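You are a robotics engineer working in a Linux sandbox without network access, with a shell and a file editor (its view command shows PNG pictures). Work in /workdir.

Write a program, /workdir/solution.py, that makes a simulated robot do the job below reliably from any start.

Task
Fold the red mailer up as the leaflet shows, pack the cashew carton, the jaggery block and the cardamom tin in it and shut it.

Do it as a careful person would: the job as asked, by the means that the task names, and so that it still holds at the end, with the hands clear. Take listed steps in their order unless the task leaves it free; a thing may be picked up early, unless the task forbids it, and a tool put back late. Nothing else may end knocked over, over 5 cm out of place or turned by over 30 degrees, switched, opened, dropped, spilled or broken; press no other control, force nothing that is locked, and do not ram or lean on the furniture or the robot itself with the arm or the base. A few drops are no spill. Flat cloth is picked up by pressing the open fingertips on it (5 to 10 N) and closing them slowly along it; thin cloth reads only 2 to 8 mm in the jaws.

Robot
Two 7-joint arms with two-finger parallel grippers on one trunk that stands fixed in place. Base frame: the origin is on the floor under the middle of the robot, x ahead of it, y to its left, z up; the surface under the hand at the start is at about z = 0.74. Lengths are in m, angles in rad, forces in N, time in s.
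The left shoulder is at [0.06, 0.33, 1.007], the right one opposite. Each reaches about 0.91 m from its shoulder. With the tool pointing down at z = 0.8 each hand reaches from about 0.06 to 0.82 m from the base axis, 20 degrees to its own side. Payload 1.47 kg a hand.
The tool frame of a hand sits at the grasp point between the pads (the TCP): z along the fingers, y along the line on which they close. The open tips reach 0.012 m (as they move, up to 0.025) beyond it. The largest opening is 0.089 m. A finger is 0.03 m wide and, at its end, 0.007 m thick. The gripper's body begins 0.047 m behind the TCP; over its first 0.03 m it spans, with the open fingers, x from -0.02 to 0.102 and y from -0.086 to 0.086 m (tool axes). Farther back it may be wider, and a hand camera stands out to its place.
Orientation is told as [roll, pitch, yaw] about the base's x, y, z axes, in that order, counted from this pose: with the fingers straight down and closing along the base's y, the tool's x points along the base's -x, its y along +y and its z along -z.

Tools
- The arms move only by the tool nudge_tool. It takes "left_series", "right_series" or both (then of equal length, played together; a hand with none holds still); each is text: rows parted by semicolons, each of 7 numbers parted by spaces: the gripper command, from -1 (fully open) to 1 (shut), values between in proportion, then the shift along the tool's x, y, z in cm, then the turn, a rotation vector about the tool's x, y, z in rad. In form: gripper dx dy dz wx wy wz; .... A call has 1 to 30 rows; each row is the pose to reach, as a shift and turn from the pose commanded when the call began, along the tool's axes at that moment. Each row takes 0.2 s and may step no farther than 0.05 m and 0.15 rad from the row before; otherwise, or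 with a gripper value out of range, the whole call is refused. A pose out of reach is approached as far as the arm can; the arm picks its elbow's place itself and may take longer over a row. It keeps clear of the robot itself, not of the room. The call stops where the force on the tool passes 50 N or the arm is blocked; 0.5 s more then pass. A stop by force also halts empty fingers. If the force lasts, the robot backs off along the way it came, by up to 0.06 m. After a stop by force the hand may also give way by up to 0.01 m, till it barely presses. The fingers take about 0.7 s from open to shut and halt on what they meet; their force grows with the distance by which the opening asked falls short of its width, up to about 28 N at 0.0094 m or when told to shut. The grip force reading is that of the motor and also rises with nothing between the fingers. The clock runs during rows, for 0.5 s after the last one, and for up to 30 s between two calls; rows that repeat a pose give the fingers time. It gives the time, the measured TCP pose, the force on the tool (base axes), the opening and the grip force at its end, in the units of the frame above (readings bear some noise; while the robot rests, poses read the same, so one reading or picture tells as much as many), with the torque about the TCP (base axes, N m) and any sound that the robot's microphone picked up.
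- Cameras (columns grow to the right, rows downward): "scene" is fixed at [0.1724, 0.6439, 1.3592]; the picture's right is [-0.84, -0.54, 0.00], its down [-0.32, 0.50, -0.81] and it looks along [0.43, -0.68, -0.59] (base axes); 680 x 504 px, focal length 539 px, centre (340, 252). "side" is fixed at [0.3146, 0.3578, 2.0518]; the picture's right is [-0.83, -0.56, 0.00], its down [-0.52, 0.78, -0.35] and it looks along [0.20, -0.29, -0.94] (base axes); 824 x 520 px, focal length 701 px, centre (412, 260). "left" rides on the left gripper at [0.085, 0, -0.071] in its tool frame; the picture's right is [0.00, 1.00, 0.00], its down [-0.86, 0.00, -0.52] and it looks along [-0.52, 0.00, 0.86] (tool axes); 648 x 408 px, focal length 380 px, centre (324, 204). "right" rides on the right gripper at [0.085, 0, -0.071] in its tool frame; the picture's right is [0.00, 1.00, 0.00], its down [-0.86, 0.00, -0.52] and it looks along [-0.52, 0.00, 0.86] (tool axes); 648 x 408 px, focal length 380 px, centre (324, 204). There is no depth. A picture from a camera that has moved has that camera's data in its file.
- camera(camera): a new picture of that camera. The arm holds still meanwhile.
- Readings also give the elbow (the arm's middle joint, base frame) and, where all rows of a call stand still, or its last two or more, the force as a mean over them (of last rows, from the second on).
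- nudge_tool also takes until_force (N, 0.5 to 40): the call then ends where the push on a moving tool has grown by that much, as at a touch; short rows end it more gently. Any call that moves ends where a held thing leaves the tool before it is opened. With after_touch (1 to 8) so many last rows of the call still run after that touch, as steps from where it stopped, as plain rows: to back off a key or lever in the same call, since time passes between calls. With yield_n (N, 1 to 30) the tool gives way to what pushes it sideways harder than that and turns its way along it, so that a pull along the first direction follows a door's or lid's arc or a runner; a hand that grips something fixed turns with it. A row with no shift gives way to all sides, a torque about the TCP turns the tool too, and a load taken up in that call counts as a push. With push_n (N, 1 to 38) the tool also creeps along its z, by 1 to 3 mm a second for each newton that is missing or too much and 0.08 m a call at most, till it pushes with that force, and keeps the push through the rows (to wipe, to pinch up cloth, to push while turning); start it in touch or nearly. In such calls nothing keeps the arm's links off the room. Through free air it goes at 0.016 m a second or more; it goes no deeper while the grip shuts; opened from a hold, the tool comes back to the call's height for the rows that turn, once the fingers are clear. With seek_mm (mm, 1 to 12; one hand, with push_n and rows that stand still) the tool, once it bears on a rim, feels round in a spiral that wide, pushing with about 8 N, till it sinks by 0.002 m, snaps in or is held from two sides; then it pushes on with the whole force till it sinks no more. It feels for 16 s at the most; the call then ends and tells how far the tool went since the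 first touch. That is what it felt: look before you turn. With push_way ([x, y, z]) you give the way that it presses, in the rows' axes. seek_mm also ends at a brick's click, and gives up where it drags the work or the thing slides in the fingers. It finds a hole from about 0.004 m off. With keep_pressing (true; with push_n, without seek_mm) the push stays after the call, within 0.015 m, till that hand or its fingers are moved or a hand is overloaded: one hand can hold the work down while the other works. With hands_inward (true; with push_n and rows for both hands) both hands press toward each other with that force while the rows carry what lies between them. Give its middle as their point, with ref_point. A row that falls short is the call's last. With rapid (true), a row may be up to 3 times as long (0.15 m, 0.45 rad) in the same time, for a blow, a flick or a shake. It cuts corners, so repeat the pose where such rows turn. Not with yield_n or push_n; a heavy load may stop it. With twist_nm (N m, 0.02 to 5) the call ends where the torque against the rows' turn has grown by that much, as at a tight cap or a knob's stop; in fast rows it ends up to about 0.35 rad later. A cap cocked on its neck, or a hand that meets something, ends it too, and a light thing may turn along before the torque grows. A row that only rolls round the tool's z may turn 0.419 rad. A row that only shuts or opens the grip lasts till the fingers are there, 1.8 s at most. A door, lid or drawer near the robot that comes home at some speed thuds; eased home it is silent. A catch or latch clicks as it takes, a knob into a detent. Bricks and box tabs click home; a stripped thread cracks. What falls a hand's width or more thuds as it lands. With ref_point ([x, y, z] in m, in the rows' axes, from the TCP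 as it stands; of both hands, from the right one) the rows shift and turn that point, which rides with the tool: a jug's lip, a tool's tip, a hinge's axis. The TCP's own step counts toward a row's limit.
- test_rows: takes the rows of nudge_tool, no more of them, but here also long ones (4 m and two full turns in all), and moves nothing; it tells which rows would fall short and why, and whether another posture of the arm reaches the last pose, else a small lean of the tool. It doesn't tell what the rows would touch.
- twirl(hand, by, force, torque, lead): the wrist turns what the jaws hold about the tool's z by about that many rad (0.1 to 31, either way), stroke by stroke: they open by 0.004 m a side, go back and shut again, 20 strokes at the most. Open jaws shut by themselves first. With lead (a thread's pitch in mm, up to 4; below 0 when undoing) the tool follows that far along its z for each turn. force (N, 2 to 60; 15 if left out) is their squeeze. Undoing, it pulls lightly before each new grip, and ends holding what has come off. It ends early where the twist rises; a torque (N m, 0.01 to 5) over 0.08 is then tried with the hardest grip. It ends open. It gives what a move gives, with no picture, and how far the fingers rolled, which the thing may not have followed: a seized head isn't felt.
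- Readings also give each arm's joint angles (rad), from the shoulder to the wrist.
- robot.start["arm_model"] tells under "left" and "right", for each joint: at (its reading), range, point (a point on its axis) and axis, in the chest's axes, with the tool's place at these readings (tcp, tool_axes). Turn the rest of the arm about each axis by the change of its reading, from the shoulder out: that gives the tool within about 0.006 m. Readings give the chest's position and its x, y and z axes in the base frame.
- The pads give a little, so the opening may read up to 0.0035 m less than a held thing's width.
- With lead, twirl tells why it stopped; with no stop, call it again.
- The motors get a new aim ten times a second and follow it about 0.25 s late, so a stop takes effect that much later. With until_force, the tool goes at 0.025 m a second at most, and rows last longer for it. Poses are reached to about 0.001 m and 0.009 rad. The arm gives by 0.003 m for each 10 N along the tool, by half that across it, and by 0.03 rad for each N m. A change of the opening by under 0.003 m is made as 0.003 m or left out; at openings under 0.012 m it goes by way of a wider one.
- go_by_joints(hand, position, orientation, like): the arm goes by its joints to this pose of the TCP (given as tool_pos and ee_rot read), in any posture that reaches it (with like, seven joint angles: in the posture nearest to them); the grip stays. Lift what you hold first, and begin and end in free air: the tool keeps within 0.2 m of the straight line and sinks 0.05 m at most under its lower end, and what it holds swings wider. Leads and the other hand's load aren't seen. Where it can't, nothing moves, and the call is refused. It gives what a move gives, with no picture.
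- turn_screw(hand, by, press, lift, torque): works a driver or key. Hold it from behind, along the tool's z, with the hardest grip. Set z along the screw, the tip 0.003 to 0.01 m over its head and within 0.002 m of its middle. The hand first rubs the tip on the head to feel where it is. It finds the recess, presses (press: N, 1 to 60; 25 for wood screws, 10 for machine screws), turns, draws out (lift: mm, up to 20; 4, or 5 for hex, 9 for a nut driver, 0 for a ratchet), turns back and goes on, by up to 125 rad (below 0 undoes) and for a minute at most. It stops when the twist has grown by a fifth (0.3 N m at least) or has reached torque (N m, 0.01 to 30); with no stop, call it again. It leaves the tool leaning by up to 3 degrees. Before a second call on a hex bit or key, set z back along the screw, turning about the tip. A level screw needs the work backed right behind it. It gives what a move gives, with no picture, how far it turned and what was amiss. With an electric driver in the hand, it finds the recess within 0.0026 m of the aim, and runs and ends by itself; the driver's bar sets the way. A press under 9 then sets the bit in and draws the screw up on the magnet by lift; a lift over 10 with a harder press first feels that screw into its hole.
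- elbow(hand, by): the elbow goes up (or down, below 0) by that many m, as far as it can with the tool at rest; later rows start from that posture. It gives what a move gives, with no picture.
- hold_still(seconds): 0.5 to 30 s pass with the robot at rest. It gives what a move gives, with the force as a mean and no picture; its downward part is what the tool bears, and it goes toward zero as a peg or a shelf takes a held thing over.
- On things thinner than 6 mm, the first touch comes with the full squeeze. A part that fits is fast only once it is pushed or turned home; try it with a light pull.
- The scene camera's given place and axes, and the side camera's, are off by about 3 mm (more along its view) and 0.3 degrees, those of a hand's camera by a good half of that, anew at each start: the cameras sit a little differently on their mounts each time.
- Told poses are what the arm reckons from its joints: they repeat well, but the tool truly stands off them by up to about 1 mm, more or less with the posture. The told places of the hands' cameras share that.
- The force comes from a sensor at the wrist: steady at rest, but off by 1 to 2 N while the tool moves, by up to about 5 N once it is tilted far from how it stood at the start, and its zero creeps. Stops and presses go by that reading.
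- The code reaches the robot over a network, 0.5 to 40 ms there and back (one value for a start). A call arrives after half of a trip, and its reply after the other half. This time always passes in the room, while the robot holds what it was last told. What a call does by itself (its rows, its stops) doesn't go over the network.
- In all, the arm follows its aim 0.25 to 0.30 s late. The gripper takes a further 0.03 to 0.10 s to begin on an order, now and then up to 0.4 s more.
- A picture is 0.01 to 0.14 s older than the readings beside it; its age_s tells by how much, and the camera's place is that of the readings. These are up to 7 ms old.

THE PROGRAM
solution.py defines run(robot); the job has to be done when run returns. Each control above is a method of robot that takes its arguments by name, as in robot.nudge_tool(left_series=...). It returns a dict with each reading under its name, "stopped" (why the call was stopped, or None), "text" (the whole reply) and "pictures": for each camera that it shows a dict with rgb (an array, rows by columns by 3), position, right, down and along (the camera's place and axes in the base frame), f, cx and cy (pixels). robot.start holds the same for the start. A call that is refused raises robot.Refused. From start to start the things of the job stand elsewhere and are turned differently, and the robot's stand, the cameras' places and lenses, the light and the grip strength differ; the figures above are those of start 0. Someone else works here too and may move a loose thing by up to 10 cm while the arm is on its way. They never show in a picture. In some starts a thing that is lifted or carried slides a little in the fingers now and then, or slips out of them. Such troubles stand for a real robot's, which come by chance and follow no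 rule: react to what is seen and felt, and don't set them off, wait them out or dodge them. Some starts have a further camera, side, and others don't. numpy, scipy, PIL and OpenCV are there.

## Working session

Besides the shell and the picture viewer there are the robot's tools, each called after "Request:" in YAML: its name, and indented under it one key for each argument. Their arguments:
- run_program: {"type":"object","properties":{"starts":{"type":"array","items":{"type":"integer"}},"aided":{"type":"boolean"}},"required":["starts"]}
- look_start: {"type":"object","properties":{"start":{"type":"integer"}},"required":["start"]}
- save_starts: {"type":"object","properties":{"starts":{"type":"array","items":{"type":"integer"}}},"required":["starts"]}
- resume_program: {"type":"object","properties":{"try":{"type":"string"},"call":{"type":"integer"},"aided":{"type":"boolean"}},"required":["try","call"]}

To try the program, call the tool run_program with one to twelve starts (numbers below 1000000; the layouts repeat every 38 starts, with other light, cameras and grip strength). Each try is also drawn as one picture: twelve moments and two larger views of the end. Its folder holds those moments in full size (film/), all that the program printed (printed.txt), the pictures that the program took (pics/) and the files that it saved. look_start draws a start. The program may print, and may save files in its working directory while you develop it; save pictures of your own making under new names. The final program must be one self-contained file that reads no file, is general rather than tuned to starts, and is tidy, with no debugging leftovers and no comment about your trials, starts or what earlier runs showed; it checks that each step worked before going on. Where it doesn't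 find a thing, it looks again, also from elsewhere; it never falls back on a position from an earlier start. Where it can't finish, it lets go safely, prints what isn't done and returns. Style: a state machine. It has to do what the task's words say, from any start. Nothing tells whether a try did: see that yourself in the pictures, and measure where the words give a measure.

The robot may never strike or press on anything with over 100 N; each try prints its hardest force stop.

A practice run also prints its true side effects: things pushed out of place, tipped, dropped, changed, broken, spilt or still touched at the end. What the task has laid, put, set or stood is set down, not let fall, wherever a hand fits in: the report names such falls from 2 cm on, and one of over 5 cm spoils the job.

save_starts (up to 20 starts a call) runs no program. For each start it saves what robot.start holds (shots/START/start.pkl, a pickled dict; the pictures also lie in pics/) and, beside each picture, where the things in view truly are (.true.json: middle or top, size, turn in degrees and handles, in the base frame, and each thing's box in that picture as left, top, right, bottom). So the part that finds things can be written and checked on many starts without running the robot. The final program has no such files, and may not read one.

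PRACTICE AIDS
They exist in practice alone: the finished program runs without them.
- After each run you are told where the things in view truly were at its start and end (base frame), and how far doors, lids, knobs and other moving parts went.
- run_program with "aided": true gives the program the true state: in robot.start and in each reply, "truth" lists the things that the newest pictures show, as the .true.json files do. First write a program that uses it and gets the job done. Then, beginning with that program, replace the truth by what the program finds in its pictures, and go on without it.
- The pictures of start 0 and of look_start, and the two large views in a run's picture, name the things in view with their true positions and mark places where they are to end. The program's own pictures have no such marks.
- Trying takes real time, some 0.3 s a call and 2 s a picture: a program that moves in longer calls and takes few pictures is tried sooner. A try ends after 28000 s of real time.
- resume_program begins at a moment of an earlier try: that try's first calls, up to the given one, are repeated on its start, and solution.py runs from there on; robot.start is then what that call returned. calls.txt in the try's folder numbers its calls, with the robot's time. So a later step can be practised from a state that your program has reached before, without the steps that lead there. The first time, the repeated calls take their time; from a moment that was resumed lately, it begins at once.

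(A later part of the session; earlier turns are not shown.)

View /tmp/inside.png

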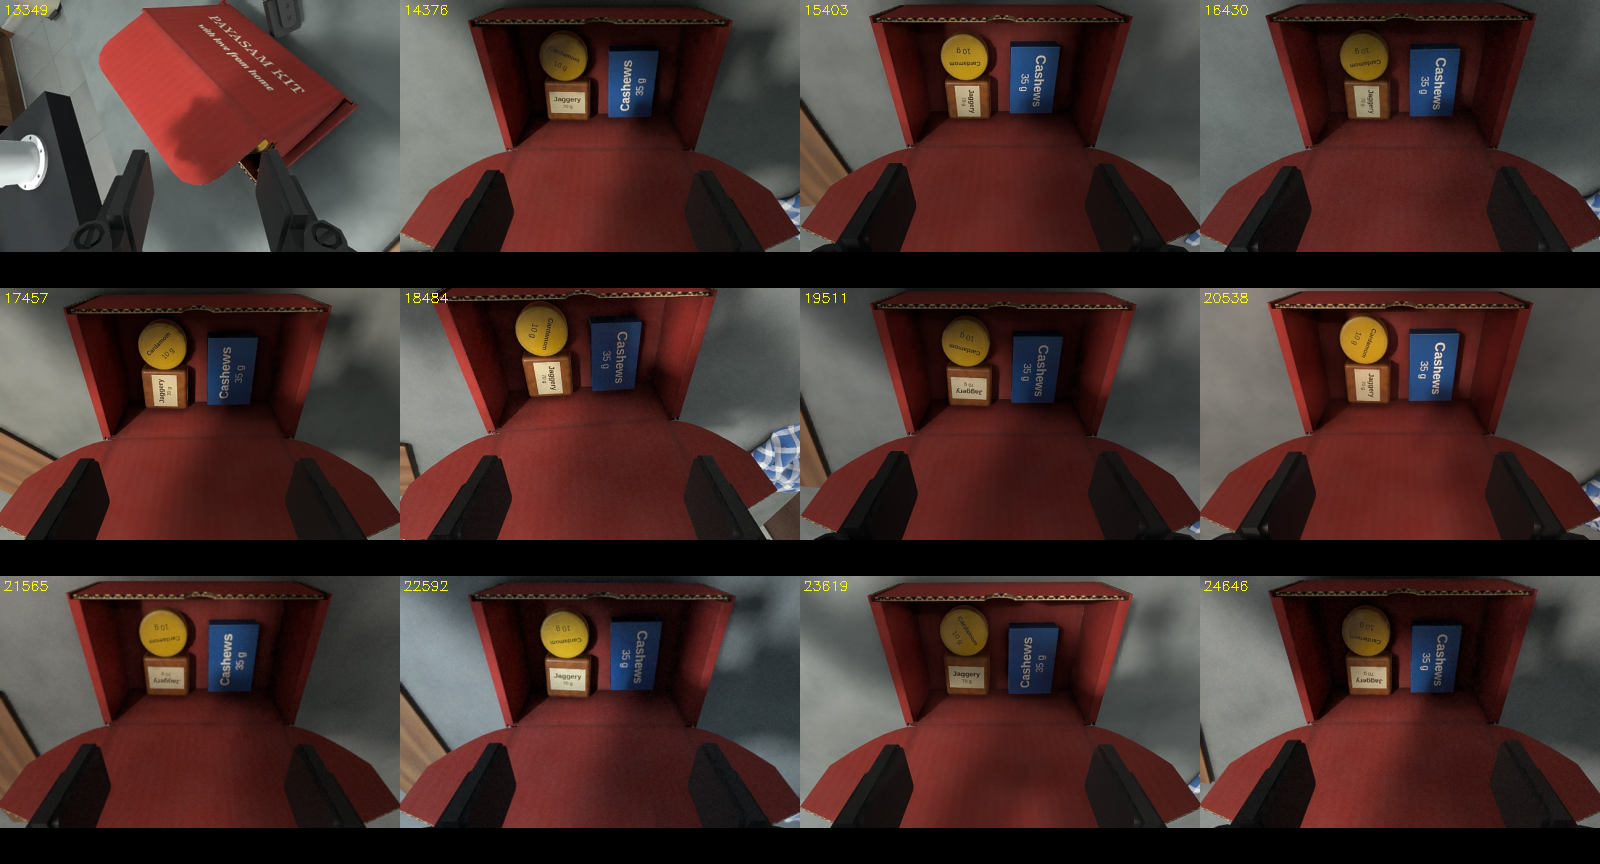

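View /tmp/shut.png

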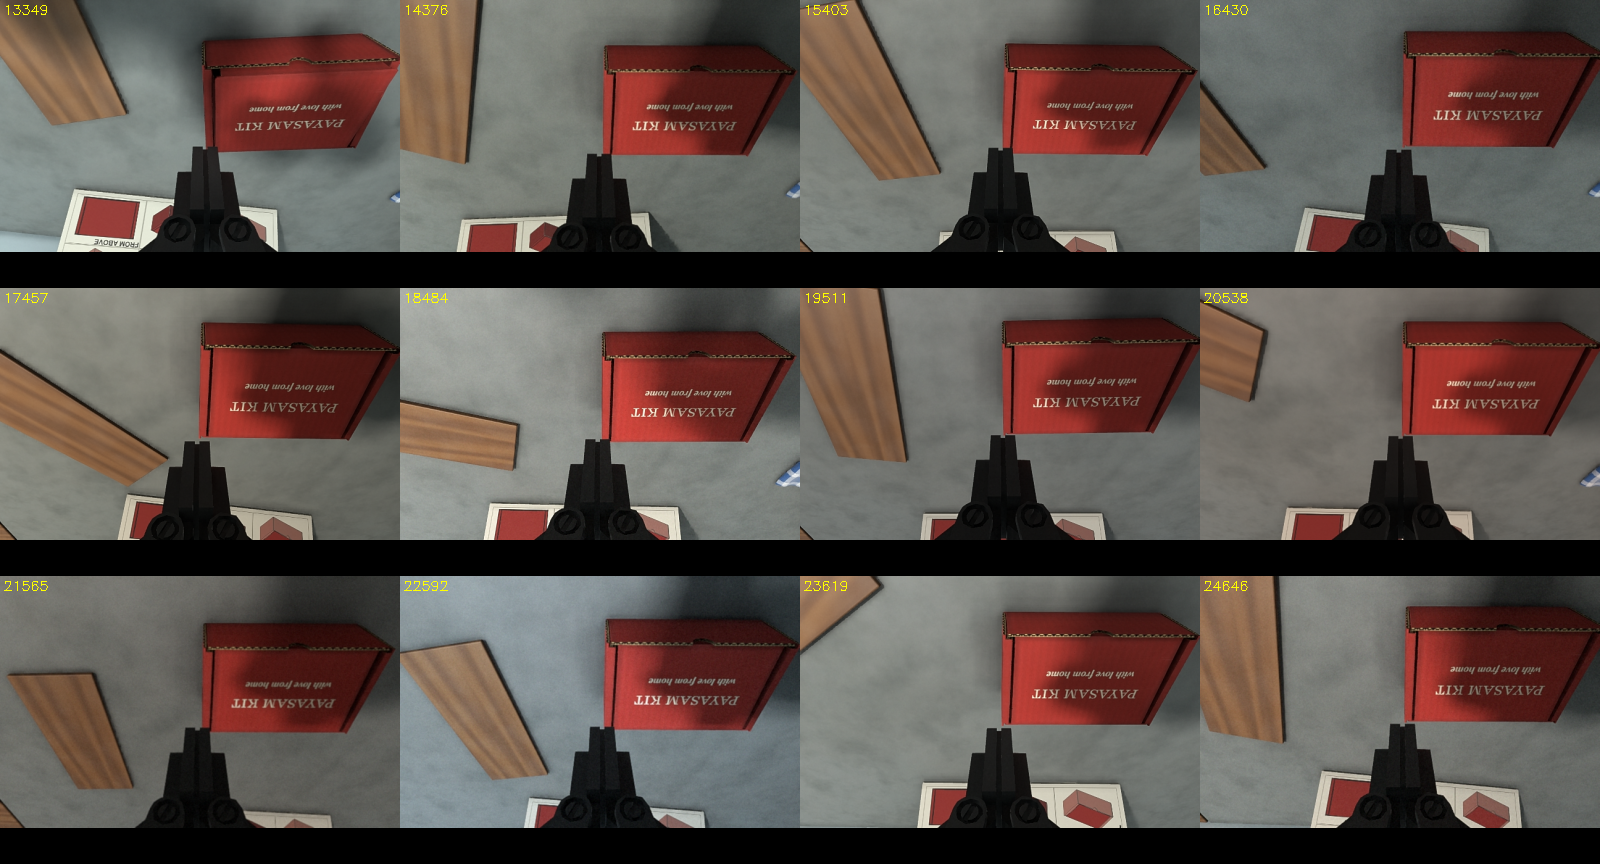

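```bash
cd /workdir && cat dev/lg.sh; dev/lg.sh 071 13349 380 392 420; echo ------; tail -14 runs/071_start14376/calls.txt | cut -c1-200; cat /tmp/e1.py; cat dev/aid.py
```

```text
#!/bin/bash
# lg.sh RUN START from to [width]
grep -v "^\[[0-9]*\] [0-9]*s find_" /workdir/runs/$1_start$2/log.txt | awk -v a=$3 -v b=$4 '{ if (match($0,/^\[[0-9]+\]/)) n=substr($0,2,RLENGTH-2)+0; if (n>=a && n<=b) print }' | sed -e "$([ -z "$Q" ] && echo 's/ q\[[^]]*\]//g' || echo 's/zzz//')" -e 's/ m\[0 0 0\]//' -e 's/out of reach, approached as far as the arm can/OOR/' -e 's/ (1 is at the shoulder)//' | cut -c1-${5:-260}
------
425 750.9 s camera
426 755.8 s nudge_tool
427 758.3 s nudge_tool
428 762.3 s nudge_tool
429 764.6 s nudge_tool
430 766.4 s nudge_tool
431 769.8 s nudge_tool
432 770.7 s nudge_tool
433 771.5 s nudge_tool
434 775.2 s nudge_tool
435 775.2 s camera
436 775.3 s camera
437 775.4 s camera
438 775.4 s camera

_run=Job.run
def _from_truth(self,state):
    spy=self.robot
    for c in ('left','right','scene'): spy.camera(camera=c)
    self.mailer.place=spy.P.copy()
    self.mailer.folds.update({**finished('left'),**finished('right'),'front':90,'back':90}); self.mailer.folds.update(spy.A)
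    self.packed=list(GOODS)
    b=spy.T['goods board']; corners=np.array([(-1,-1),(1,-1),(1,1),(-1,1)])*BOARD[:2]/2
    self.board=np.float32(placed(corners,vec(*to_bench(b['centre'])[:2],b['yaw']+90)))
    self.look()
    return _run(self,BEGIN)
Job.run=_from_truth
BEGIN='shut_lid'

# ======== development only
import pickle, sys
np.set_printoptions(precision=2,suppress=True,linewidth=200)
TN={'front':'front wall','back':'back wall','lid':'lid','tuck':'tuck flap'}
SH={'front':'F','back':'B','lid':'L','tuck':'K'}
for sd in ('left','right'):
    for a,b,c in (('front ear','front ear','fe'),('back ear','back ear','be'),('wall','outer wall','O'),('top','wall top','T'),('inner','inner wall','I'),('wing','lid wing','W')):
        TN[f'{sd} {a}']=f'{sd} {b}'; SH[f'{sd} {a}']=sd[0]+c
LOG=open('log.txt','w')
class Spy:
    def __init__(s,robot):
        s.r=robot; s.start=dict(robot.start); s.Refused=robot.Refused; s.n=N0; s.T={}; s.now=robot.start.get('time_s') or 0; s.note(robot.start); s.job=None; s.said={}; s.A={}; s.P=None
        if 'left_tool_pos' not in s.start: s.start.update(s.hold_still(seconds=0.5))
    def note(s,rep):
        s.now=rep.get('time_s') or s.now
        for x in rep.get('truth') or []: s.T[x['name']]=dict(x,t=s.n)
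    def __getattr__(s,k):
        f=getattr(s.r,k)
        def g(**kw):
            s.n+=1; rep=f(**kw); s.note(rep)
            if s.job is None: return rep
            fr=sys._getframe(1); where=[]
            while fr:
                if fr.f_code.co_name not in ('run','move','drive','<module>','shift','<lambda>','g') and fr.f_code.co_filename==g.__code__.co_filename: where.append(f'{fr.f_code.co_name}')
                fr=fr.f_back
            o=f'[{s.n}] {s.now:.0f}s '+'<'.join(where[:2])+' '
            p=s.place(); s.P=s.P if p is None else p; s.A.update(s.angles())
            if k=='camera':
                pic=dict(rep['pictures'][kw['camera']]); del pic['rgb']
                pickle.dump(dict(pic=pic,cam=kw['camera'],place=s.P,folds=dict(s.A),T=dict(s.T),where=where,belief=(s.job.mailer.place,dict(s.job.mailer.folds)),look=getattr(s,'look_id',None) if 'look_id' in s.__dict__ else None),open(f'cam{s.n:04d}.pkl','wb')); o+=kw['camera']+' '
            else:
                s.job.left.readings.update(rep)
                for h in s.job.hands:
                    if h.name+'_series' in kw or kw.get('hand')==h.name:
                        g0=h.gap; h.gap=h.opening(); q=h.here(); h.gap=g0
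                        o+=f"{h.name[0]}{np.round(q[:3],1)}{np.round(q[3:6]).astype(int)} F{np.round(h.force(),1)} w{h.opening():.1f} q{np.round(h.readings[h.name+'_joint angles'],1)} "
                extra=[l for l in rep['text'].split('\n') if not l.startswith(('left_','right_','left joints allow','right joints allow','time_s','chest','stops so far'))]
                o+=' '.join('TOUCH' if 'as much as was asked' in e else 'LEFTTOOL' if 'left the tool' in e else '!!'+e[:200] for e in extra)+' '
            if p is not None:
                d=turned(z=s.job.mailer.yaw).T@(p-s.job.mailer.place); o+=f"m{np.round(d).astype(int)} "
                if s.fresh('red mailer') and s.T['red mailer']['tilt']: o+=f"tilt{s.T['red mailer']['tilt']} "
            for n in GOODS:
                if s.fresh(n) and s.P is not None:
                    q=turned(z=s.P[2]).T@(to_bench(s.T[n]['centre'])-vec(*s.P[:2],0))
                    if norm(q[:2])<110 and q[2]<60 and norm(q-s.said.get(n,0))>1.5: o+=f"{n[:3]}{np.round(q).astype(int)}{(s.T[n]['yaw']+135-s.P[2])%90-45:.0f} "; s.said[n]=q
            for n,a in s.A.items():
                if abs(a-s.said.get(n,0))>=2.5: o+=f"{SH[n]}={a:.0f} "; s.said[n]=a
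            LOG.write(' '.join(o.split()).replace('[ ','[').replace(' ]',']')+'\n'); LOG.flush()
            return rep
        return g
    def fresh(s,n): return n in s.T and s.T[n]['t']>=s.n
    def place(s):
        T=s.T
        L={'red mailer right outer wall':(93.3,0),'red mailer left outer wall':(-93.3,0),'red mailer front wall':(0,-59),'red mailer back wall':(0,59),'red mailer':(0,0)}
        ns=[n for n in L if s.fresh(n)]
        if len(ns)<2: return None
        A=np.array([L[n] for n in ns]); B=np.array([to_bench(T[n].get('pivot',T[n]['centre']))[:2] for n in ns])
        A0=A-A.mean(0);B0=B-B.mean(0)
        yaw=np.degrees(np.arctan2((A0[:,0]*B0[:,1]-A0[:,1]*B0[:,0]).sum(),(A0*B0).sum()))
        return vec(*(B.mean(0)-turned(z=yaw)[:2,:2]@A.mean(0)),yaw)
    def angles(s):
        A={n:s.T['red mailer '+t]['now'] for n,t in TN.items() if s.fresh('red mailer '+t)}
        if s.P is None: return A
        def loc(n): return turned(z=s.P[2]).T@(to_bench(s.T['red mailer '+TN[n]]['pivot'])-vec(*s.P[:2],0))
        for n,kids,ax,sg,h in (('back',('lid','left back ear','right back ear'),1,1,59),('front',('left front ear','right front ear'),1,-1,59),('left wall',('left top',),0,-1,93.3),('right wall',('right top',),0,1,93.3)):
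            for k in kids:
                if n not in A and k in A: q=loc(k); A[n]=np.degrees(np.arctan2(q[2]-1.4,sg*q[ax]-h))
        return A
_print=print
def print(*a):
    _print(*a); LOG.write('## '+' '.join(map(str,a))+'\n'); LOG.flush()
def run(robot):
    spy=Spy(robot); job=Job(spy); spy.job=job
    E=job.eyes; fm,fg,vw=E.find_mailer,E.find_good,E.views
    def views(*a):
        spy.look_id=(spy.n,); return vw(*a)
    def find_mailer(folds,*a):
        n=spy.look_id[0] if a else spy.n; M=job.mailer; b=M.place.copy()
        pickle.dump(dict(folds=dict(folds),args=a[1:],belief=(b,dict(M.folds)),mounts=E.mounts,certainty=E.certainty),open(f'look{n:04d}.pkl','wb'))
        try: fm(folds,*a)
        finally:
            o=f"  look{n} s{E.score:.0f} at{np.round(M.place).astype(int)} d{np.round(turned(z=M.yaw).T@(M.place-b),1)} "+' '.join(f"{SH.get(k,'b')}{M.folds[k]:.0f}"+(f"/{spy.A[k]:.0f}" if k in spy.A and abs(spy.A[k]-M.folds[k])>3 else '') for k in dict.fromkeys(('front','back','lid',*folds)))
            if spy.P is not None: o+=f" e{np.round(turned(z=M.yaw).T@(M.place-spy.P),1)}"
            LOG.write('  '+' '.join(o.split())+'\n')
    def find_good(name,near,views):
        p=fg(name,near,views); t=spy.T.get(name)
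        o=f"good{spy.look_id[0]} {name[:3]} "+('None' if p is None else f"{np.round(job.right.local(p[:3]),1)} {p[3]-job.mailer.yaw:.0f}"+(f" e{np.round(p[:3]-to_bench(t['centre']),1)}" if t else ''))
        LOG.write('  '+' '.join(o.split())+'\n'); return p
    E.views,E.find_mailer,E.find_good=views,find_mailer,find_good
    def wrap(name):
        f=getattr(job,name)
        def g():
            LOG.write(f'## >> {name} [{spy.n}] {spy.now:.0f}s\n')
            keep={h.name:{k:v for k,v in vars(h).items() if k not in('robot','mailer','readings')} for h in job.hands}
            keep.update(state=name,mailer=vars(job.mailer),job={k:v for k,v in vars(job).items() if k not in ('robot','mailer','eyes','hands','left','right') and not callable(v)},eyes={k:v for k,v in vars(job.eyes).items() if k not in('robot','mailer','edges') and not callable(v)},A=spy.A)
            pickle.dump(keep,open(f'state{spy.n}.pkl','wb'))
            if name==STOP: return 'done'
            return f()
        setattr(job,name,g)
    for name in STATES: wrap(name)
    state='survey'
    if KEPT:
        keep=pickle.loads(KEPT); state=keep['state']; vars(job.mailer).update(keep['mailer']); vars(job).update(keep['job']); vars(job.eyes).update(keep['eyes']); spy.A=keep['A']; spy.said=dict(spy.A)
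        for h in job.hands: vars(h).update(keep[h.name])
    job.run(state)
    if spy.A: print('end',' '.join(f'{SH[n]}={a:.0f}' for n,a in spy.A.items()))grep: /workdir/runs/071_start13349/log.txt: No such file or directory
```

```bash
cd /workdir && cat src/b1_model.py
```

```text
# ---------------------------------------------------------------- the mailer

HALF_DEPTH = 59.0  # from the middle of the base to the front and back creases
WALL = 68.0  # from a wall's foot to its top
SIDE = 90.0  # the middle of a finished side wall
STRIP = 93.3  # the foot of an outer side wall
LID, LID_SIDE = 115.2, 82.2

Panel = namedtuple('Panel', 'parent hinge way outline')  # way: where it extends from its crease


def both_sides(half):
    return half + [(-x, y) for x, y in half[::-1]]


def both_ends(half):
    return half + [(x, -y) for x, y in half[::-1]]


def blank():
    """The panels of the flat mailer, parents first."""
    panels = {
        'base': Panel(None, (0, 59), (0, -1), both_sides([(93.3, -59), (93.3, 59)])),
        'front': Panel('base', (0, -59), (0, -1), both_sides([(90, -59), (90, -127), (12, -127), (3.5, -116.5)])),
        'back': Panel('base', (0, 59), (0, 1), both_sides([(90, 59), (90, 127)])),
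        'lid': Panel('back', (0, 127), (0, 1), both_sides([(82.2, 127), (82.2, 242.2)])),
        'tuck': Panel('lid', (0, 242.2), (0, 1), both_sides([(77.5, 242.2), (77.5, 284), (71.6, 298.1), (57.5, 304)]))}
    ear = [(90, 62.5), (145, 62.5), (145, 110), (120, 123), (90, 124)]
    for side, sign in (('right', 1), ('left', -1)):
        for name, parent, hinge, outline in (
                ('front ear', 'front', 90, [(x, -y) for x, y in ear]),
                ('back ear', 'back', 90, ear),
                ('wing', 'lid', 82.2, [(82.2, 129.5), (100, 135), (120, 149), (141, 177), (141, 213), (82.2, 234.5)]),
                ('wall', 'base', 93.3, both_ends([(93.3, 60.5), (161.3, 60.5)])),
                ('top', f'{side} wall', 161.3, both_ends([(161.3, 57), (168.1, 57)])),
                ('inner', f'{side} top', 168.1, both_ends([(168.1, 56), (235, 54)]))):
            panels[f'{side} {name}'] = Panel(parent, (sign * hinge, 0), (sign, 0), [(sign * x, y) for x, y in outline])
    return panels


PANELS = blank()


def along_outline(corners, spacing):
    corners = np.array(corners, float)
    return np.vstack([steps(a, b, spacing) for a, b in zip(corners, np.roll(corners, -1, 0))])


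def placed(points, place):
    """Points of a thing's own plan, on the bench, when it stands at place (x, y, yaw)."""
    return np.array(points) @ turned(z=place[2])[:2, :2].T + place[:2]


class Mailer:
    """Where the mailer is believed to stand and how far its creases are folded."""

    def __init__(self):
        self.place = vec(0, 0, 0)
        self.folds = dict.fromkeys(PANELS, 0.0)

    @property
    def origin(self):
        return vec(*self.place[:2], 0)

    @property
    def yaw(self):
        return self.place[2]


def on_lid(tilt, along, inward=0.0):
    """The y and z of a point of the lid when it has come down by `tilt` from upright."""
    return (HALF_DEPTH - along * sin(tilt) - inward * cos(tilt),
            WALL + CARD / 2 + along * cos(tilt) - inward * sin(tilt))


def on_tuck(tilt, fold, along, outward=0.0):
    """The same for a point of the tuck flap."""
    y, z = on_lid(tilt, LID)
    return (y - along * sin(tilt + fold) + outward * cos(tilt + fold),
            z + along * cos(tilt + fold) + outward * sin(tilt + fold))


# ---------------------------------------------------------------- the goods

# spot: its place in the mailer; slide: how far in front of that it is set down; lean: of the hand there
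Good = namedtuple('Good', 'size symmetry spot slide lean')
GOODS = {'cashew carton': Good((75, 48, 21), 180, (-33, 12), 10, 13),
         'jaggery block': Good((48, 48, 21), 90, (35, 31), 11, 22),
         'cardamom tin': Good((47, 47, 20), 15, (35, -15), 9, 12)}
JAGGERY_LABEL = (39.5, 27.5)
BOARD = (120, 290, 8)
```

```bash
cd /workdir && for d in runs/069_start*; do echo "== $d"; awk '/## >> slide_away/{f=1} f' $d/log.txt | grep -E "(cas|jag|car)\[|tilt" | sed -E 's/ q\[[^]]*\]//g; s/[lr]\[[^]]*\]\[[^]]*\] F\[[^]]*\] w[0-9.]+ //g' | cut -c1-170; done; cat runs/073_start13349/log.txt | sed -E 's/ q\[[^]]*\]//g' | cut -c1-230 | head -30
```

```text
== runs/069_start23
[384] 733s carry<slide_away m[4 63 0] cas[-30 4 14]4
[398] 760s both<fold_wings m[-1 2 0] cas[-30 3 13]3 car[38 -20 13]-10 L=33
[402] 768s crease_tuck m[-1 2 0] jag[37 29 13]-2
[408] 780s back_up_mailer<crease_tuck m[0 0 0] car[37 -22 13]-10
[409] 784s crease_tuck m[-1 2 1] tilt1 cas[-30 3 15]3 jag[37 28 15]-3 L=50 K=96
[410] 789s wait<crease_tuck m[-1 2 1] tilt1
[411] 791s crease_tuck m[0 0 0] cas[-30 2 13]4 jag[36 28 13]-2 L=35 K=60
== runs/069_start25
[348] 665s carry<slide_away m[6 87 0] cas[-32 10 14]1
[363] 698s both<fold_wings m[-1 1 0] car[37 -18 13]22 L=33
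[364] 702s leave_wing<fold_wings m[-1 1 0] jag[37 30 13]-2 B=91 rW=87
[368] 709s crease_tuck m[0 1 0] cas[-33 8 13]1
[374] 724s crease_tuck m[-1 2 0] tilt1 cas[-32 8 15]1 jag[36 29 15]-2 car[37 -21 14]22 L=50 K=96
[375] 729s wait<crease_tuck m[-1 2 0] tilt1
[376] 731s crease_tuck m[0 -1 0] cas[-32 9 13]1 jag[37 30 13]-2 L=35 K=60
[387] 751s shut_lid m[0 -13 -1] cas[-33 7 13]1 L=81 K=98
== runs/069_start26
[361] 693s pinch<hold_right_wall m[0 0 0] cas[-33 13 14]1 rI=94
[362] 695s carry<slide_away m[4 58 0] cas[-32 9 14]3
[374] 718s fold_wings m[0 0 0] jag[36 32 14]-2
[376] 723s both<fold_wings m[-1 1 0] cas[-33 7 13]3 car[37 -18 13]-30 B=92 L=32
[398] 772s shut_lid m[0 1 1] jag[37 30 13]-2 L=65 K=106
[399] 774s shut_lid m[0 -11 -1] cas[-34 5 13]3 jag[36 29 13]-1 car[37 -23 13]-29 L=81 K=98
== runs/069_start27
[359] 665s carry<slide_away m[3 50 0] cas[-34 9 14]0
[373] 695s both<fold_wings m[-1 2 -1] cas[-35 8 13]-0 car[33 -21 13]15 B=92 L=33
[384] 721s crease_tuck m[-2 3 0] tilt1 cas[-35 7 15]-0 jag[36 27 16]-2 car[34 -22 14]15 L=51 K=96
[385] 725s wait<crease_tuck m[-2 4 0] tilt1
[386] 727s crease_tuck m[-1 0 0] cas[-35 7 13]0 jag[35 28 13]-2 L=36 K=59
[396] 746s shut_lid m[1 -9 -1] car[33 -25 13]15 L=82 K=97
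[397] 749s touch<shut_lid m[1 -9 -1] cas[-36 6 14]0 L=91 K=88
== runs/069_start28
[416] 746s pinch<hold_right_wall m[0 0 0] jag[38 32 14]-2 rI=96
[417] 749s carry<slide_away m[4 58 0] cas[-32 9 14]2
[431] 778s both<fold_wings m[1 1 1] jag[37 31 13]-2 car[37 -18 13]43 L=31
[442] 807s crease_tuck m[0 2 0] tilt1 jag[39 30 14]-2 car[37 -21 14]43 L=51 K=96
[443] 812s wait<crease_tuck m[0 2 1] tilt1
[444] 814s crease_tuck m[0 1 0] cas[-32 7 13]2 L=37 K=58
== runs/069_start280
[338] 627s carry<slide_away m[2 53 0] cas[-32 5 14]2
[352] 655s both<fold_wings m[1 1 1] cas[-32 4 13]2 car[35 -20 13]0 B=91 L=33
[363] 679s crease_tuck m[1 1 1] jag[37 29 14]-3 rI=99 L=51 K=97
== runs/069_start29
[369] 720s pinch<hold_right_wall m[1 0 0] jag[34 30 14]-1
[370] 723s carry<slide_away m[4 60 1] cas[-34 9 14]2
[375] 733s park<fold_wings m[0 -1 0] jag[35 30 13]-1
[384] 750s both<fold_wings m[-1 1 -1] cas[-34 7 13]2 jag[35 29 13]-1 car[36 -20 13]-7 B=92 L=32
[395] 776s crease_tuck m[-2 2 0] car[37 -21 14]-7 L=52 rT=82 K=96
[396] 780s wait<crease_tuck m[-2 2 0] cas[-34 7 15]2
[397] 782s crease_tuck m[-1 0 0] cas[-33 7 13]2 L=36 K=59
== runs/069_start31
[368] 724s pinch<hold_right_wall m[-1 1 0] jag[34 30 14]-1
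[369] 726s carry<slide_away m[3 57 0] cas[-34 9 14]2
[383] 754s both<fold_wings m[-1 1 0] jag[35 30 13]-1 car[36 -20 13]13 rI=94 L=33
[392] 772s back_up_mailer<crease_tuck m[0 0 0] cas[-34 8 13]2
[394] 779s crease_tuck m[0 2 0] tilt1 cas[-34 8 15]3 jag[35 29 15]-1 car[36 -22 14]13 L=50 K=97
[395] 784s wait<crease_tuck m[0 2 0] tilt1
[396] 786s crease_tuck m[0 0 0] cas[-34 7 13]2 jag[35 29 13]-1 L=35 K=60
[406] 804s shut_lid m[1 -13 -1] cas[-35 6 13]2 car[36 -25 13]13 L=82 K=97
== runs/069_start321
[352] 670s pinch<hold_right_wall m[0 1 0] jag[36 28 14]-2
[353] 673s carry<slide_away m[3 56 0] cas[-33 8 14]1
[367] 701s both<fold_wings m[-1 2 0] car[35 -22 13]-6 L=32
[372] 711s crease_tuck m[-1 1 0] jag[36 26 13]-2
[376] 718s back_up_mailer<crease_tuck m[-2 0 0] cas[-33 6 13]1 car[35 -24 13]-6
[378] 725s crease_tuck m[-2 2 1] tilt1 L=51 K=97
[379] 730s wait<crease_tuck m[-2 2 1] tilt1 jag[36 26 15]-2
[380] 732s crease_tuck m[-2 0 0] jag[37 26 13]-2 L=35 K=60
[392] 752s shut_lid m[0 -10 -1] jag[37 24 13]-2 car[36 -27 13]-6 L=82 K=97
[393] 755s touch<shut_lid m[0 -10 -1] cas[-33 4 14]1 L=91 K=88
== runs/069_start33
[340] 654s pinch<hold_right_wall m[0 0 0] cas[-35 10 14]1 rI=99
[355] 684s both<fold_wings m[-2 0 -1] car[34 -18 13]27 L=32
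[356] 687s leave_wing<fold_wings m[-1 1 0] cas[-35 9 13]2 rW=87
[360] 694s crease_tuck m[-1 0 0] car[35 -20 13]26 K=3
[363] 700s park<back_up_mailer m[-1 -1 0] jag[34 30 13]-1
[366] 709s crease_tuck m[-1 2 1] tilt1 L=51 K=97
[367] 714s wait<crease_tuck m[-1 2 1] tilt1
[379] 735s shut_lid m[1 -12 -1] jag[33 28 13]-2 L=81 K=97
== runs/069_start35
[347] 665s carry<slide_away m[6 84 0] cas[-34 9 14]3
[360] 693s fold_wings m[1 -3 1] jag[36 32 14]-2 rW=98 lW=96
[361] 695s both<fold_wings m[0 1 0] cas[-35 7 13]2 B=91 L=33
[362] 697s leave_wing<fold_wings m[-1 1 1] car[35 -18 13]-5 rW=87
[384] 745s shut_lid m[1 -12 -1] cas[-35 6 13]3 car[36 -20 13]-4 L=81 K=98
== runs/069_start36
[344] 657s pinch<hold_right_wall m[-1 0 0] jag[36 32 14]-1
[359] 690s both<fold_wings m[-2 1 -1] cas[-33 10 14]1 L=33
[360] 693s leave_wing<fold_wings m[0 2 0] car[36 -18 13]26 B=91 rW=87
[362] 695s park<crease_tuck m[0 2 0] jag[36 31 13]-1
[370] 716s crease_tuck m[0 2 0] tilt1 cas[-34 9 15]1 jag[36 31 15]-1 L=51 K=96
[371] 720s wait<crease_tuck m[0 2 1] tilt1 car[36 -19 14]27
[372] 722s crease_tuck m[1 0 0] cas[-34 10 13]1 jag[36 31 13]-1 L=36 K=59
## time_s: 724.6
left_tool_pos: [0.6451, 0.209, 0.8016]
left_ee_rot: [0.761, -0.312, -3.023]
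left_wrist_force: [-0.3, -0.1, 0.2]
left_torque: [0.01, -0.02, 0.03]
left_gripper_width: 0.0
left_grasp_force: 17.4
left_joint angles: [-0.15, 0.805, 0.126, 1.492, 0.75, 1.206, -0.216]
left_elbow: [0.3048, 0.3608, 1.173]
right_tool_pos: [0.5299, 0.1388, 0.8517]
right_ee_rot: [-0.214, 0.436, -1.372]
right_wrist_force: [0.4, 0.6, 2.2]
right_torque: [-0.03, -0.2, 0.02]
right_gripper_width: 0.0429
right_grasp_force: 0.4
right_joint angles: [0.925, 0.869, -0.48, 1.218, 0.883, 1.307, -1.557]
right_elbow: [0.232, -0.142, 1.161]
right joints allow a turn about the tool's z of: [4.712, -1.571]
chest position: [-0.0002, -0.0001, 1.0071]
chest axes: [[1.0, 0.0, 0.0], [0.0, 1.0, 0.0], [0.0, 0.0, 1.0]]
stopped in row 6 (right hand): the held thing left the tool; the commanded pose is now the measured one
[387] 725s left m[-196 552 6] F=90 B=91 L=82 K=97 lO=90 lT=87 lI=92 rbe=90 rO=90 rT=84 rI=95 rW=89
[388] 725s right m[-196 552 6]
[389] 725s scene m[-196 552 6]
[390] 725s side m[-196 552 6]
## place [-196.47  552.1     6.17] {'F': 90, 'B': 91, 'L': 82, 'K': 97, 'lO': 89, 'lT': 87, 'lI': 92, 'rbe': 90, 'rO': 90, 'rT': 84, 'rI': 95, 'rW': 89}
## left [-14.5   88.54  44.71 187.82  44.35  13.76   0.  ] [-0.07 -0.31  0.2 ]
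## right [ 45.69 -34.17  90.74  82.05  23.34  14.84  42.9 ] [-0.55  0.46  2.2 ]
```

```bash
cd /workdir && for s in 33 35 36; do echo "== $s"; awk '/## >> shut_lid/{f=1} f' runs/069_start$s/log.txt | grep -v "s views" | sed -E 's/ q\[[^]]*\]//g' | cut -c1-200; done; echo; sed -E 's/ q\[[^]]*\]//g' runs/072_start13349/log.txt | cut -c1-230
```

```text
== 33
## >> shut_lid [374] 720s
[375] 725s back_up_mailer<shut_lid l[1.4 74.3 43.][180 42 20] F[-0.6 1.3 0.5] w0.0 m[0 -1 0]
[376] 727s shut_lid r[13.9 -20.9 206.1][90 25 0] F[0.4 -0.1 0.2] w54.8 m[0 -1 0]
[377] 730s shut_lid r[13.2 -20.6 118.7][90 25 -12] F[-0.5 -1. 0.9] w47.2 LEFTTOOL m[0 0 0] L=49 K=110
[378] 733s shut_lid r[13.9 -27.6 100.3][90 25 -6] F[0.9 -2.9 6.7] w47.6 m[1 0 0] L=66 K=107
[379] 735s shut_lid r[15.2 -50.5 91.7][90 25 12] F[1.1 1. 2.3] w44.4 m[1 -12 -1] jag[33 28 13]-2 L=81 K=97
[380] 739s touch<shut_lid r[13.5 -48.6 68.8][90 25 12] F[-0.6 1.5 12.2] w45.6 m[2 -16 0] L=91 K=88
[381] 740s shut_lid r[14.4 -51.6 145.6][90 25 12] F[-0. -0.2 -0.2] w43.2 m[3 -18 -1]
[382] 744s shut_lid l[124.9 -15.5 149.4][270 25 0] F[-0.1 0.6 0.1] w0.0 r[100.3 -69.6 200.3][0 0 -8] F[0.4 0.1 -0.2] w0.0 m[3 -18 -1]
  look382 s224 at[-80 547 4] d[ 2.8 -18.2 -0.6] F90 B90 L86/91 e[-0.6 -0.6 -0. ]
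## The mailer is folded, packed and shut.
## end F=89 B=91 lfe=90 lbe=90 lO=90 lT=87 lI=92 rfe=90 rO=90 rI=99 rT=80 L=91 rbe=90 rW=89 K=88 lW=89
== 35
## >> shut_lid [380] 731s
[381] 736s back_up_mailer<shut_lid l[0.9 72.9 44.2][180 42 20] F[0.7 1.3 -0.5] w0.0 m[1 -1 0]
[382] 738s shut_lid r[15. -19.5 205.7][90 25 0] F[0.2 -1.1 1.] w55.2 m[1 -1 0]
[383] 742s shut_lid r[13.2 -28.9 100.][90 25 -6] F[0.9 -4.6 7.3] w47.7 m[1 -1 0] L=66 K=108
[384] 745s shut_lid r[13.9 -52.2 91.9][90 25 12] F[0.4 0.1 3.] w44.4 m[1 -12 -1] cas[-35 6 13]3 car[36 -20 13]-4 L=81 K=98
[385] 748s touch<shut_lid r[11.6 -50.3 69.5][90 25 12] F[-0.1 0.7 13.4] w45.9 m[1 -12 -1] F=88 L=91 K=88
[386] 749s shut_lid r[13.2 -52.6 146.4][90 25 12] F[0.3 -1.3 1.1] w42.9 m[1 -13 -1]
[387] 753s shut_lid l[125.7 -15.8 150.1][270 25 0] F[0.7 0.7 -0.4] w0.0 r[98.8 -70.9 199.6][0 1 -8] F[0. 0.2 -0.1] w0.0 m[1 -13 -1]
  look387 s250 at[-80 550 5] d[ 1. -12.9 -0.6] F89 B91 L86/91 e[-0.3 0.1 0.1]
## The mailer is folded, packed and shut.
## end F=89 B=91 lfe=90 lbe=90 lO=90 lT=84 lI=96 rO=90 rT=84 rI=96 rfe=90 L=91 rbe=90 rW=89 lW=89 K=88
== 36
## >> shut_lid [378] 726s
[379] 731s back_up_mailer<shut_lid l[-0.3 75. 45.4][180 42 20] F[0.4 0.1 0.4] w0.0 m[1 -1 0]
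[380] 733s shut_lid r[14. -21.1 205.6][90 25 0] F[0.8 0.8 -0.4] w54.3 m[1 -1 0]
[381] 738s shut_lid r[13.2 -27.8 101.2][90 25 -7] F[0.9 -0.6 5.9] w47.1 m[1 1 0] L=66 K=105
[382] 739s shut_lid r[14.1 -50.7 92.3][90 25 11] F[1.2 2.3 3.4] w44.1 m[0 -3 0] L=82 K=97
[383] 742s touch<shut_lid r[11.8 -48.1 67.4][90 25 11] F[-1. 4.1 7.4] w46.7 m[0 -3 0] L=91 K=88
[384] 744s shut_lid r[13.6 -52.6 145.6][90 26 12] F[0.8 0.6 -0.3] w44.1 m[0 -3 0]
[385] 748s shut_lid l[125.5 -14.9 150.3][270 25 0] F[0.2 -0.1 0.5] w0.0 r[99.6 -70.1 200.1][0 1 -8] F[0.9 0.6 -0.2] w0.0 m[0 -3 0]
  look385 s269 at[-133 561 5] d[ 0.3 -3.2 -0. ] F89 B91 L86/91 e[-0.3 0. -0.1]
## The mailer is folded, packed and shut.
## end F=89 B=91 lfe=90 lbe=90 lO=90 lT=86 lI=94 rfe=90 rO=90 rI=93 rT=87 rbe=90 rW=89 L=91 lW=89 K=88

[383] 710s _from_truth left m[-201 566 4] cas[-33 5 13]2 jag[36 28 13]-1 car[36 -22 13]27 B=91 L=37 lbe=90 lO=90 lT=88 lI=92 lW=88 rbe=90 rT=84 rI=95 rW=88 rO=89
[384] 710s _from_truth right m[-201 566 4]
[385] 710s _from_truth scene m[-201 566 4] F=90 K=55
[386] 710s views<views left m[0 0 0]
[387] 710s views<views right m[0 0 0]
[388] 710s views<views scene m[0 0 0]
[389] 710s views<views side m[0 0 0]
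  look385 s185 at[-203 568 4] d[-1.8 2.1 -0.1] F92 B90 L38 e[-1.8 2.1 -0.1]
## >> shut_lid [389] 710s
[390] 715s back_up_mailer<shut_lid l[0.2 74.7 44.5][180 42 20] F[-0.3 -0.1 0.] w0.0 m[2 -2 0]
[391] 716s shut_lid<_from_truth r[14.2 -20.2 205.8][90 25 0] F[-0.2 -1.2 0.5] w55.0 m[2 -2 0]
[392] 720s shut_lid<_from_truth r[12.9 -19.8 116.9][90 25 -12] F[0.3 -2.6 1.7] w48.0 LEFTTOOL m[1 0 0] L=50 K=112
[393] 722s shut_lid<_from_truth r[13. -28.2 101.4][90 25 -6] F[0.3 -4.1 6.9] w47.7 m[1 0 0] L=66 K=105
[394] 724s shut_lid<_from_truth r[14.7 -51.7 91.3][90 25 12] F[-0. -0.1 1.5] w43.5 m[3 -11 -1] L=82 K=96
[395] 728s touch<shut_lid r[12.8 -47.3 71.1][90 25 11] F[0.3 3.7 12.1] w45.4 m[3 -12 -1] L=91 K=88
[396] 729s shut_lid<_from_truth r[13.9 -51.9 145.4][90 25 12] F[-0.2 -0.6 0.9] w42.9 m[3 -13 -1]
[397] 733s shut_lid<_from_truth l[125.5 -14.3 150.2][270 25 0] F[0.2 0. 0.1] w0.0 r[99.6 -69.6 200.2][0 0 -8] F[0.6 -1.3 -0.3] w0.0 m[3 -13 -1]
[398] 733s views<views left m[3 -13 -1]
[399] 733s views<views right m[3 -13 -1] rfe=90
[400] 733s views<views scene m[3 -13 -1]
[401] 733s views<views side m[3 -13 -1]
  look397 s248 at[-199 555 3] d[ 3.1 -13. -0.7] F89 B91 L89 e[-0.5 -0.1 0.1]
## The mailer is folded, packed and shut.
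## end B=91 L=91 lbe=90 lO=90 lT=87 lI=92 lW=89 rbe=90 rT=84 rI=95 rW=89 rO=90 F=89 K=88 rfe=90
```

```bash
cd /workdir && for d in runs/069_start*; do grep "look" $d/log.txt | tail -1; done; sed -n 1,215p src/b2_eyes.py; sed -n '380,430p' runs/071_start13349/calls.txt | tr '\n' ';'
```

```text
  look425 s214 at[-79 555 4] d[-0.1 -8.9 -0.4] F90 B90 L87/91 e[ 1.1 -0.9 0.1]
  look391 s243 at[-78 545 2] d[ 2.5 -18.2 -1.2] F89 B90 L82/91 e[ 0.9 -0.7 -0.4]
  look402 s288 at[-79 549 3] d[ 2.5 -16.2 -0.8] F89 B91 L86/91 e[ 0.3 -0.3 -0.1]
  look400 s256 at[-82 555 4] d[ 0.7 -9.1 -0.4] F89 B91 L85/91 e[-0.4 -0.5 0.1]
  look457 s253 at[-156 547 4] d[ 1.8 -20.4 0.2] F89 B90 L85/91 e[-0.7 -0.1 0.3]
  look378 s218 at[-78 544 2] d[ 2.9 -17.7 -2.6] F89 B91 L85/91 e[ 0.3 -0.6 0. ]
  look411 s228 at[-80 543 4] d[ 1.8 -20.4 -0.5] F89 B90 L86/91 e[-0.7 -0.2 0.2]
  look409 s220 at[-79 543 2] d[ 3.4 -20.7 -1.5] F89 B90 L84/91 e[ 0.1 -1.2 0. ]
  look396 s227 at[-82 550 4] d[ 1.3 -14.2 -0.5] F89 B90 L87/91 e[-0.2 -1.2 0.3]
  look382 s224 at[-80 547 4] d[ 2.8 -18.2 -0.6] F90 B90 L86/91 e[-0.6 -0.6 -0. ]
  look387 s250 at[-80 550 5] d[ 1. -12.9 -0.6] F89 B91 L86/91 e[-0.3 0.1 0.1]
  look385 s269 at[-133 561 5] d[ 0.3 -3.2 -0. ] F89 B91 L86/91 e[-0.3 0. -0.1]


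# ---------------------------------------------------------------- pictures

CAMERAS = {'left': 1.8, 'right': 1.8, 'scene': 4.0, 'side': 4.0}  # how many mm each may be off on its mount
BEARINGS = 16


def unit(vectors):
    return vectors / norm(vectors, axis=-1, keepdims=True)


def dots(a, b):
    return np.einsum('...i,...i', a, b)


def bearing(ways):
    return np.arctan2(ways[..., 1], ways[..., 0]) / (2 * np.pi) * BEARINGS


class View:
    """A picture, balanced so that the table is grey, and its camera's place over the bench."""

    def __init__(self, camera, picture):
        self.camera, self.focal = camera, picture['f']
        self.centre = vec(picture['cx'], picture['cy']) - 0.5
        axes = BENCH @ np.transpose([picture[key] for key in ('right', 'down', 'along')])
        self.told = self.eye, self.axes = to_bench(picture['position']), Rotation.from_matrix(axes).as_matrix()
        rgb = cv2.GaussianBlur(np.asarray(picture['rgb'], np.float32), (0, 0), 0.9)
        greyish = rgb[(rgb.min(2) > 0.7 * rgb.max(2) + 4) & (rgb.max(2) < 235)]
        grey = np.median(greyish, axis=0) if len(greyish) > 500 else np.ones(3, np.float32)
        self.rgb = rgb * (grey.mean() / grey)

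    def mount(self, error):
        eye, axes = self.told
        self.eye, self.axes = eye + axes @ error[:3], axes @ turned(*error[3:])

    def pixels(self, points):
        ahead = (points - self.eye) @ self.axes
        return self.centre + self.focal * ahead[..., :2] / np.maximum(ahead[..., 2:], 1)

    def rays(self, pixels):
        return unit(np.column_stack([pixels - self.centre, np.full(len(pixels), self.focal)])) @ self.axes.T

    def tint(self, weights):
        """A mix of the colours as a share of the brightness."""
        return self.rgb @ np.float32(weights) / (self.rgb.sum(2) + 25)


def read(image, pixels, outside=0):
    """The values of an image at these pixels."""
    column, row = np.moveaxis(np.rint(pixels).astype(int), -1, 0)
    within = (column >= 0) & (column < image.shape[1]) & (row >= 0) & (row < image.shape[0])
    return np.where(within, image[row * within, column * within], outside)


class RedEdges:
    """Where red ends in a view; for each pixel and bearing, the nearest such edge that faces that way."""

    def __init__(self, view):
        def across(image, distance):
            return map_coordinates(image, (pixels + distance * ways).T[::-1], order=1, mode='nearest')

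        strength, share = view.rgb @ np.float32([1, -2, 1]), view.tint([1, -2, 1])
        slope = np.dstack([cv2.Sobel(strength, -1, 1, 0), cv2.Sobel(strength, -1, 0, 1)]) / 8
        steepness = norm(slope, axis=2)
        rows, columns = np.nonzero(steepness > 1.5)
        pixels, ways = np.column_stack([columns, rows]), -unit(slope[rows, columns])
        before, at, after = (across(steepness, distance) for distance in (-1, 0, 1))
        inside, outside = across(share, -2), np.minimum(across(share, 1.7), across(share, 3))
        keep = (at > before) & (at >= after) & (inside > 0.14) & (outside < 0.7 * inside - 0.02)
        before, at, after, ways = before[keep], at[keep], after[keep], ways[keep]
        self.view, self.red = view, share > 0.17
        self.pixels = np.vstack([pixels[keep] + ways * ((after - before) / (4 * at - 2 * before - 2 * after))[:, None], (1e7, 1e7)])
        self.nearest = np.full((BEARINGS, *share.shape), -1, np.int32)
        for sector, nearest in enumerate(self.nearest):
            members = np.flatnonzero(cos((bearing(ways) - sector) * 360 / BEARINGS) > cos(28))
            if len(members):
                nearest[rows[keep][members], columns[keep][members]] = members
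                nearest[:] = nearest[tuple(distance_transform_edt(nearest < 0, return_distances=False, return_indices=True))]

    def match(self, points, ways):
        """For outline points that face these ways: the nearest edges, how many pixels off they are, and if red lies there."""
        pixels = self.view.pixels(points)
        sectors = np.rint(bearing(ways @ self.view.axes)).astype(int) % BEARINGS
        cells = read(np.arange(self.red.size).reshape(self.red.shape), pixels, -1)
        edges = self.pixels[np.where(cells < 0, -1, self.nearest.reshape(BEARINGS, -1)[sectors, cells])]
        return edges, norm(edges - pixels, axis=-1), self.red.ravel()[cells] & (cells >= 0)

    def agreement(self, points, ways, slack):
        """How much of an outline lies within `slack` mm of an edge, less what runs through plain red."""
        _, off, red = self.match(points, ways)
        scale = self.view.focal / norm(points - self.view.eye, axis=-1)
        close = np.maximum(1 - (off / (1 + slack * scale)) ** 2, 0)
        return ((close - 0.6 * (red & (close == 0))) * np.minimum(scale, 1)).sum(-1)


# ---------------------------------------------------------------- finding the mailer

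def outline_samples():
    """Points round every panel of the flat mailer: their panels, places, outward ways and whether the card is cut there."""
    samples = []
    for index, panel in enumerate(PANELS.values()):
        corners = np.array(panel.outline, np.float32)
        winding = np.sign(cv2.contourArea(corners, True))
        for a, b in zip(corners, np.roll(corners, -1, 0)):
            way, count = winding * unit(vec(b[1] - a[1], a[0] - b[0], 0)), int(norm(b - a) / 7) + 1
            samples += [(index, vec(*a + (b - a) * (i + 0.5) / count, 0), way) for i in range(count)]
    owners, points, ways = map(np.array, zip(*samples))
    beyond = points + ways + UP
    return owners, points, ways, (beyond @ BOUNDS).max(2).min(0) > -0.2


BOUNDS = np.array([np.resize(ConvexHull(panel.outline).equations, (8, 3)).T for panel in PANELS.values()])
OWNERS, OUTLINE, OUTWARD, CUT = outline_samples()


class Shape:
    """The mailer in space, for its place (x, y, yaw) followed by all its folds."""

    def __init__(self, values):
        frames = {None: (turned(z=values[2]), vec(*values[:2], CARD / 2))}
        self.twists = [vec(1, 0, 0, 0, 0, 0), vec(0, 1, 0, 0, 0, 0), twist(frames[None][1], UP)]
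        moved_by = {None: np.arange(len(values)) < 3}
        for index, (name, panel) in enumerate(PANELS.items(), 3):
            axes, origin = frames[panel.parent]
            hinge, axis = vec(*panel.hinge, 0), vec(panel.way[1], -panel.way[0], 0)
            folded = axes @ turned(*axis * values[index])
            frames[name] = folded, origin + (axes - folded) @ hinge
            self.twists.append(twist(origin + axes @ hinge, axes @ axis))
            moved_by[name] = moved_by[panel.parent] | (np.arange(len(values)) == index)
        self.axes, self.origins = (np.array([frames[name][part] for name in PANELS]) for part in (0, 1))
        self.moved_by = np.array([moved_by[name] for name in PANELS])

    def crossings(self, eye, points, margin):
        """For each panel and point: at what share of the way from the eye the panel lies, or infinity."""
        starts, rays = (eye - self.origins)[:, None] @ self.axes, (points - eye) @ self.axes
        shares = -starts[..., 2] / (rays[..., 2] + 1e-9)
        met = ((starts + shares[..., None] * rays + UP) @ BOUNDS).max(2) < margin
        return np.where(met & (shares > 0), shares, np.inf)

    def outline(self, view):
        """Where red should end in a view: the points, their outward ways square to the sight line, and their panels."""
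        axes = self.axes[OWNERS]
        points, outward = dots(axes, OUTLINE[:, None]) + self.origins[OWNERS], dots(axes, OUTWARD[:, None])
        sight = unit(view.eye - points)
        face = axes[..., 2] * np.sign(dots(axes[..., 2], sight))[:, None]
        points += face * CARD / 2
        frontal, edge_on = dots(face, sight), dots(outward, sight)
        ways = unit(outward * frontal[:, None] - face * edge_on[:, None])
        covers = self.crossings(view.eye, points - 2 * outward, 1.5) < 1
        striped = CUT & (edge_on * CARD * view.focal > 1.6 * norm(view.eye - points, axis=1))
        clear = np.isinf(self.crossings(view.eye, points + 3 * ways, 1)).all(0)
        seen = ~covers.any(0) & (striped | clear) & (CUT | (edge_on < 0)) & (frontal > 0.08)
        points += ways * np.where(striped, -0.4, 0.4)[:, None]
        return points[seen], ways[seen], OWNERS[seen]


def twist(point, axis):
    """The motion of space for one degree about an axis through a point."""
    return np.radians(np.r_[np.cross(point, axis), axis])


# ---------------------------------------------------------------- finding the goods

def rounded_block(size, radius):
    """Points on a block with rounded upright edges, about its middle."""
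    angles = np.arange(7.5, 360, 15)
    ring = np.column_stack([cos(angles), sin(angles)])
    plan = np.sign(ring) * (vec(*size[:2]) / 2 - radius) + radius * ring
    return np.array([(*point, z) for point in plan for z in (-size[2] / 2, size[2] / 2)])


def patches(view, name):
    """How one of the goods shows: bodies, each with an image in which it is brighter than one of some levels."""
    size = GOODS[name].size
    if name == 'cashew carton':
        return [(rounded_block(size, 0), view.tint([-1, 0, 1]), (0.05, 0.1, 0.15))]
    if name == 'cardamom tin':
        tin, unred = rounded_block(size, size[0] / 2), view.tint([-1, 2, -1])
        return [(tin, unred, (0.025, 0.05, 0.08)), (tin[1::2], np.minimum(unred, view.tint([0, 1, -1]) - 0.11), (-0.05, -0.01))]
    label = rounded_block((*JAGGERY_LABEL, 0), 0) + UP * size[2] / 2
    reddish, yellowish = view.tint([1, -1, 0]), view.tint([0, 1, -1])
    return [(label, -reddish, (-0.12, -0.09, -0.06)),
            (label, np.minimum(-reddish, 3 * yellowish - 0.15), (-0.1, -0.07)),
            (rounded_block(size, 5), np.minimum(reddish, 2 * yellowish), (0.06, 0.12, 0.17))]


def fit_body(view, body, contour, height):
    """How well a body, lying on the table or the board, can cover this contour, and its place (x, y, z, yaw) then."""
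    def misfit(values):
        shadow = cv2.convexHull(np.float32(view.pixels(body @ turned(z=values[2]).T + (*values[:2], z))))
        shared = cv2.intersectConvexConvex(hull, shadow)[0]
        return -min(shared, area) / (cv2.contourArea(hull) + cv2.contourArea(shadow) - shared)

    hull = cv2.convexHull(np.float32(contour + [(0.5, 0), (0, 0.5), (-0.5, 0), (0, -0.5)]).reshape(-1, 2))
    area = cv2.contourArea(contour) + cv2.arcLength(contour, True) / 2
    rays = view.rays(hull[:, 0])
    plan = view.eye + rays * (height / 2 + body[:, 2].mean() + 4 - view.eye[2]) / np.minimum(rays[:, 2:], -0.1)
    (x, y), sides, yaw = cv2.minAreaRect(np.float32(plan[:, :2]))
    if not (0.7 < np.prod(sides) / np.prod(np.ptp(body, axis=0)[:2]) < 3.5 and abs(x) < 600 and 250 < y < 950):
        return 0, None
    around = view.pixels(rounded_block((92, 92, 0), 46) + (x, y, 4))
    red, green, blue = (read(view.rgb[..., channel], around) for channel in range(3))
    ground = (red > 0) & [cv2.pointPolygonTest(hull, tuple(pixel), True) < -2 for pixel in around]
    wooden = (red > 1.12 * green) & (green > 1.05 * blue) & (red < 1.7 * green)
    z = height / 2 + (BOARD[2] if (wooden & ground).sum() > 0.45 * ground.sum() else CARD / 2)
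    start = min((vec(x, y, yaw + turn) for turn in range(0, 180, 15)), key=misfit)
    best = minimize(misfit, start, method='Nelder-Mead',
                    options={'initial_simplex': start + 4 * np.eye(4, 3), 'xatol': 0.1, 'fatol': 1e-3})
    return -best.fun, vec(*best.x[:2], z, best.x[2])


def sightings(view, name):
    """Everything in a view that may be this one of the goods: how well it matches, and its place."""
380 712.1 s camera;381 712.2 s camera;382 712.2 s camera;383 717.5 s nudge_tool;384 719.5 s nudge_tool;385 724.6 s nudge_tool;386 727.0 s nudge_tool;387 730.0 s nudge_tool;388 731.1 s nudge_tool;389 731.8 s nudge_tool;390 735.6 s nudge_tool;391 735.6 s camera;392 735.7 s camera;393 735.8 s camera;394 735.8 s camera;395 740.8 s nudge_tool;396 741.5 s nudge_tool;397 742.9 s nudge_tool;398 744.7 s nudge_tool;399 745.5 s nudge_tool;400 746.6 s nudge_tool;401 748.6 s go_by_joints;402 752.9 s go_by_joints;403 756.6 s nudge_tool;404 756.6 s camera;405 756.7 s camera;406 756.8 s camera;407 756.9 s camera;408 764.0 s nudge_tool;409 766.6 s nudge_tool;410 769.4 s nudge_tool;411 770.9 s nudge_tool;412 776.1 s nudge_tool;413 778.1 s nudge_tool;414 783.9 s nudge_tool;415 787.9 s nudge_tool;416 788.9 s nudge_tool;417 789.7 s nudge_tool;418 793.5 s nudge_tool;419 793.5 s camera;420 793.6 s camera;421 793.6 s camera;422 793.7 s camera;
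```

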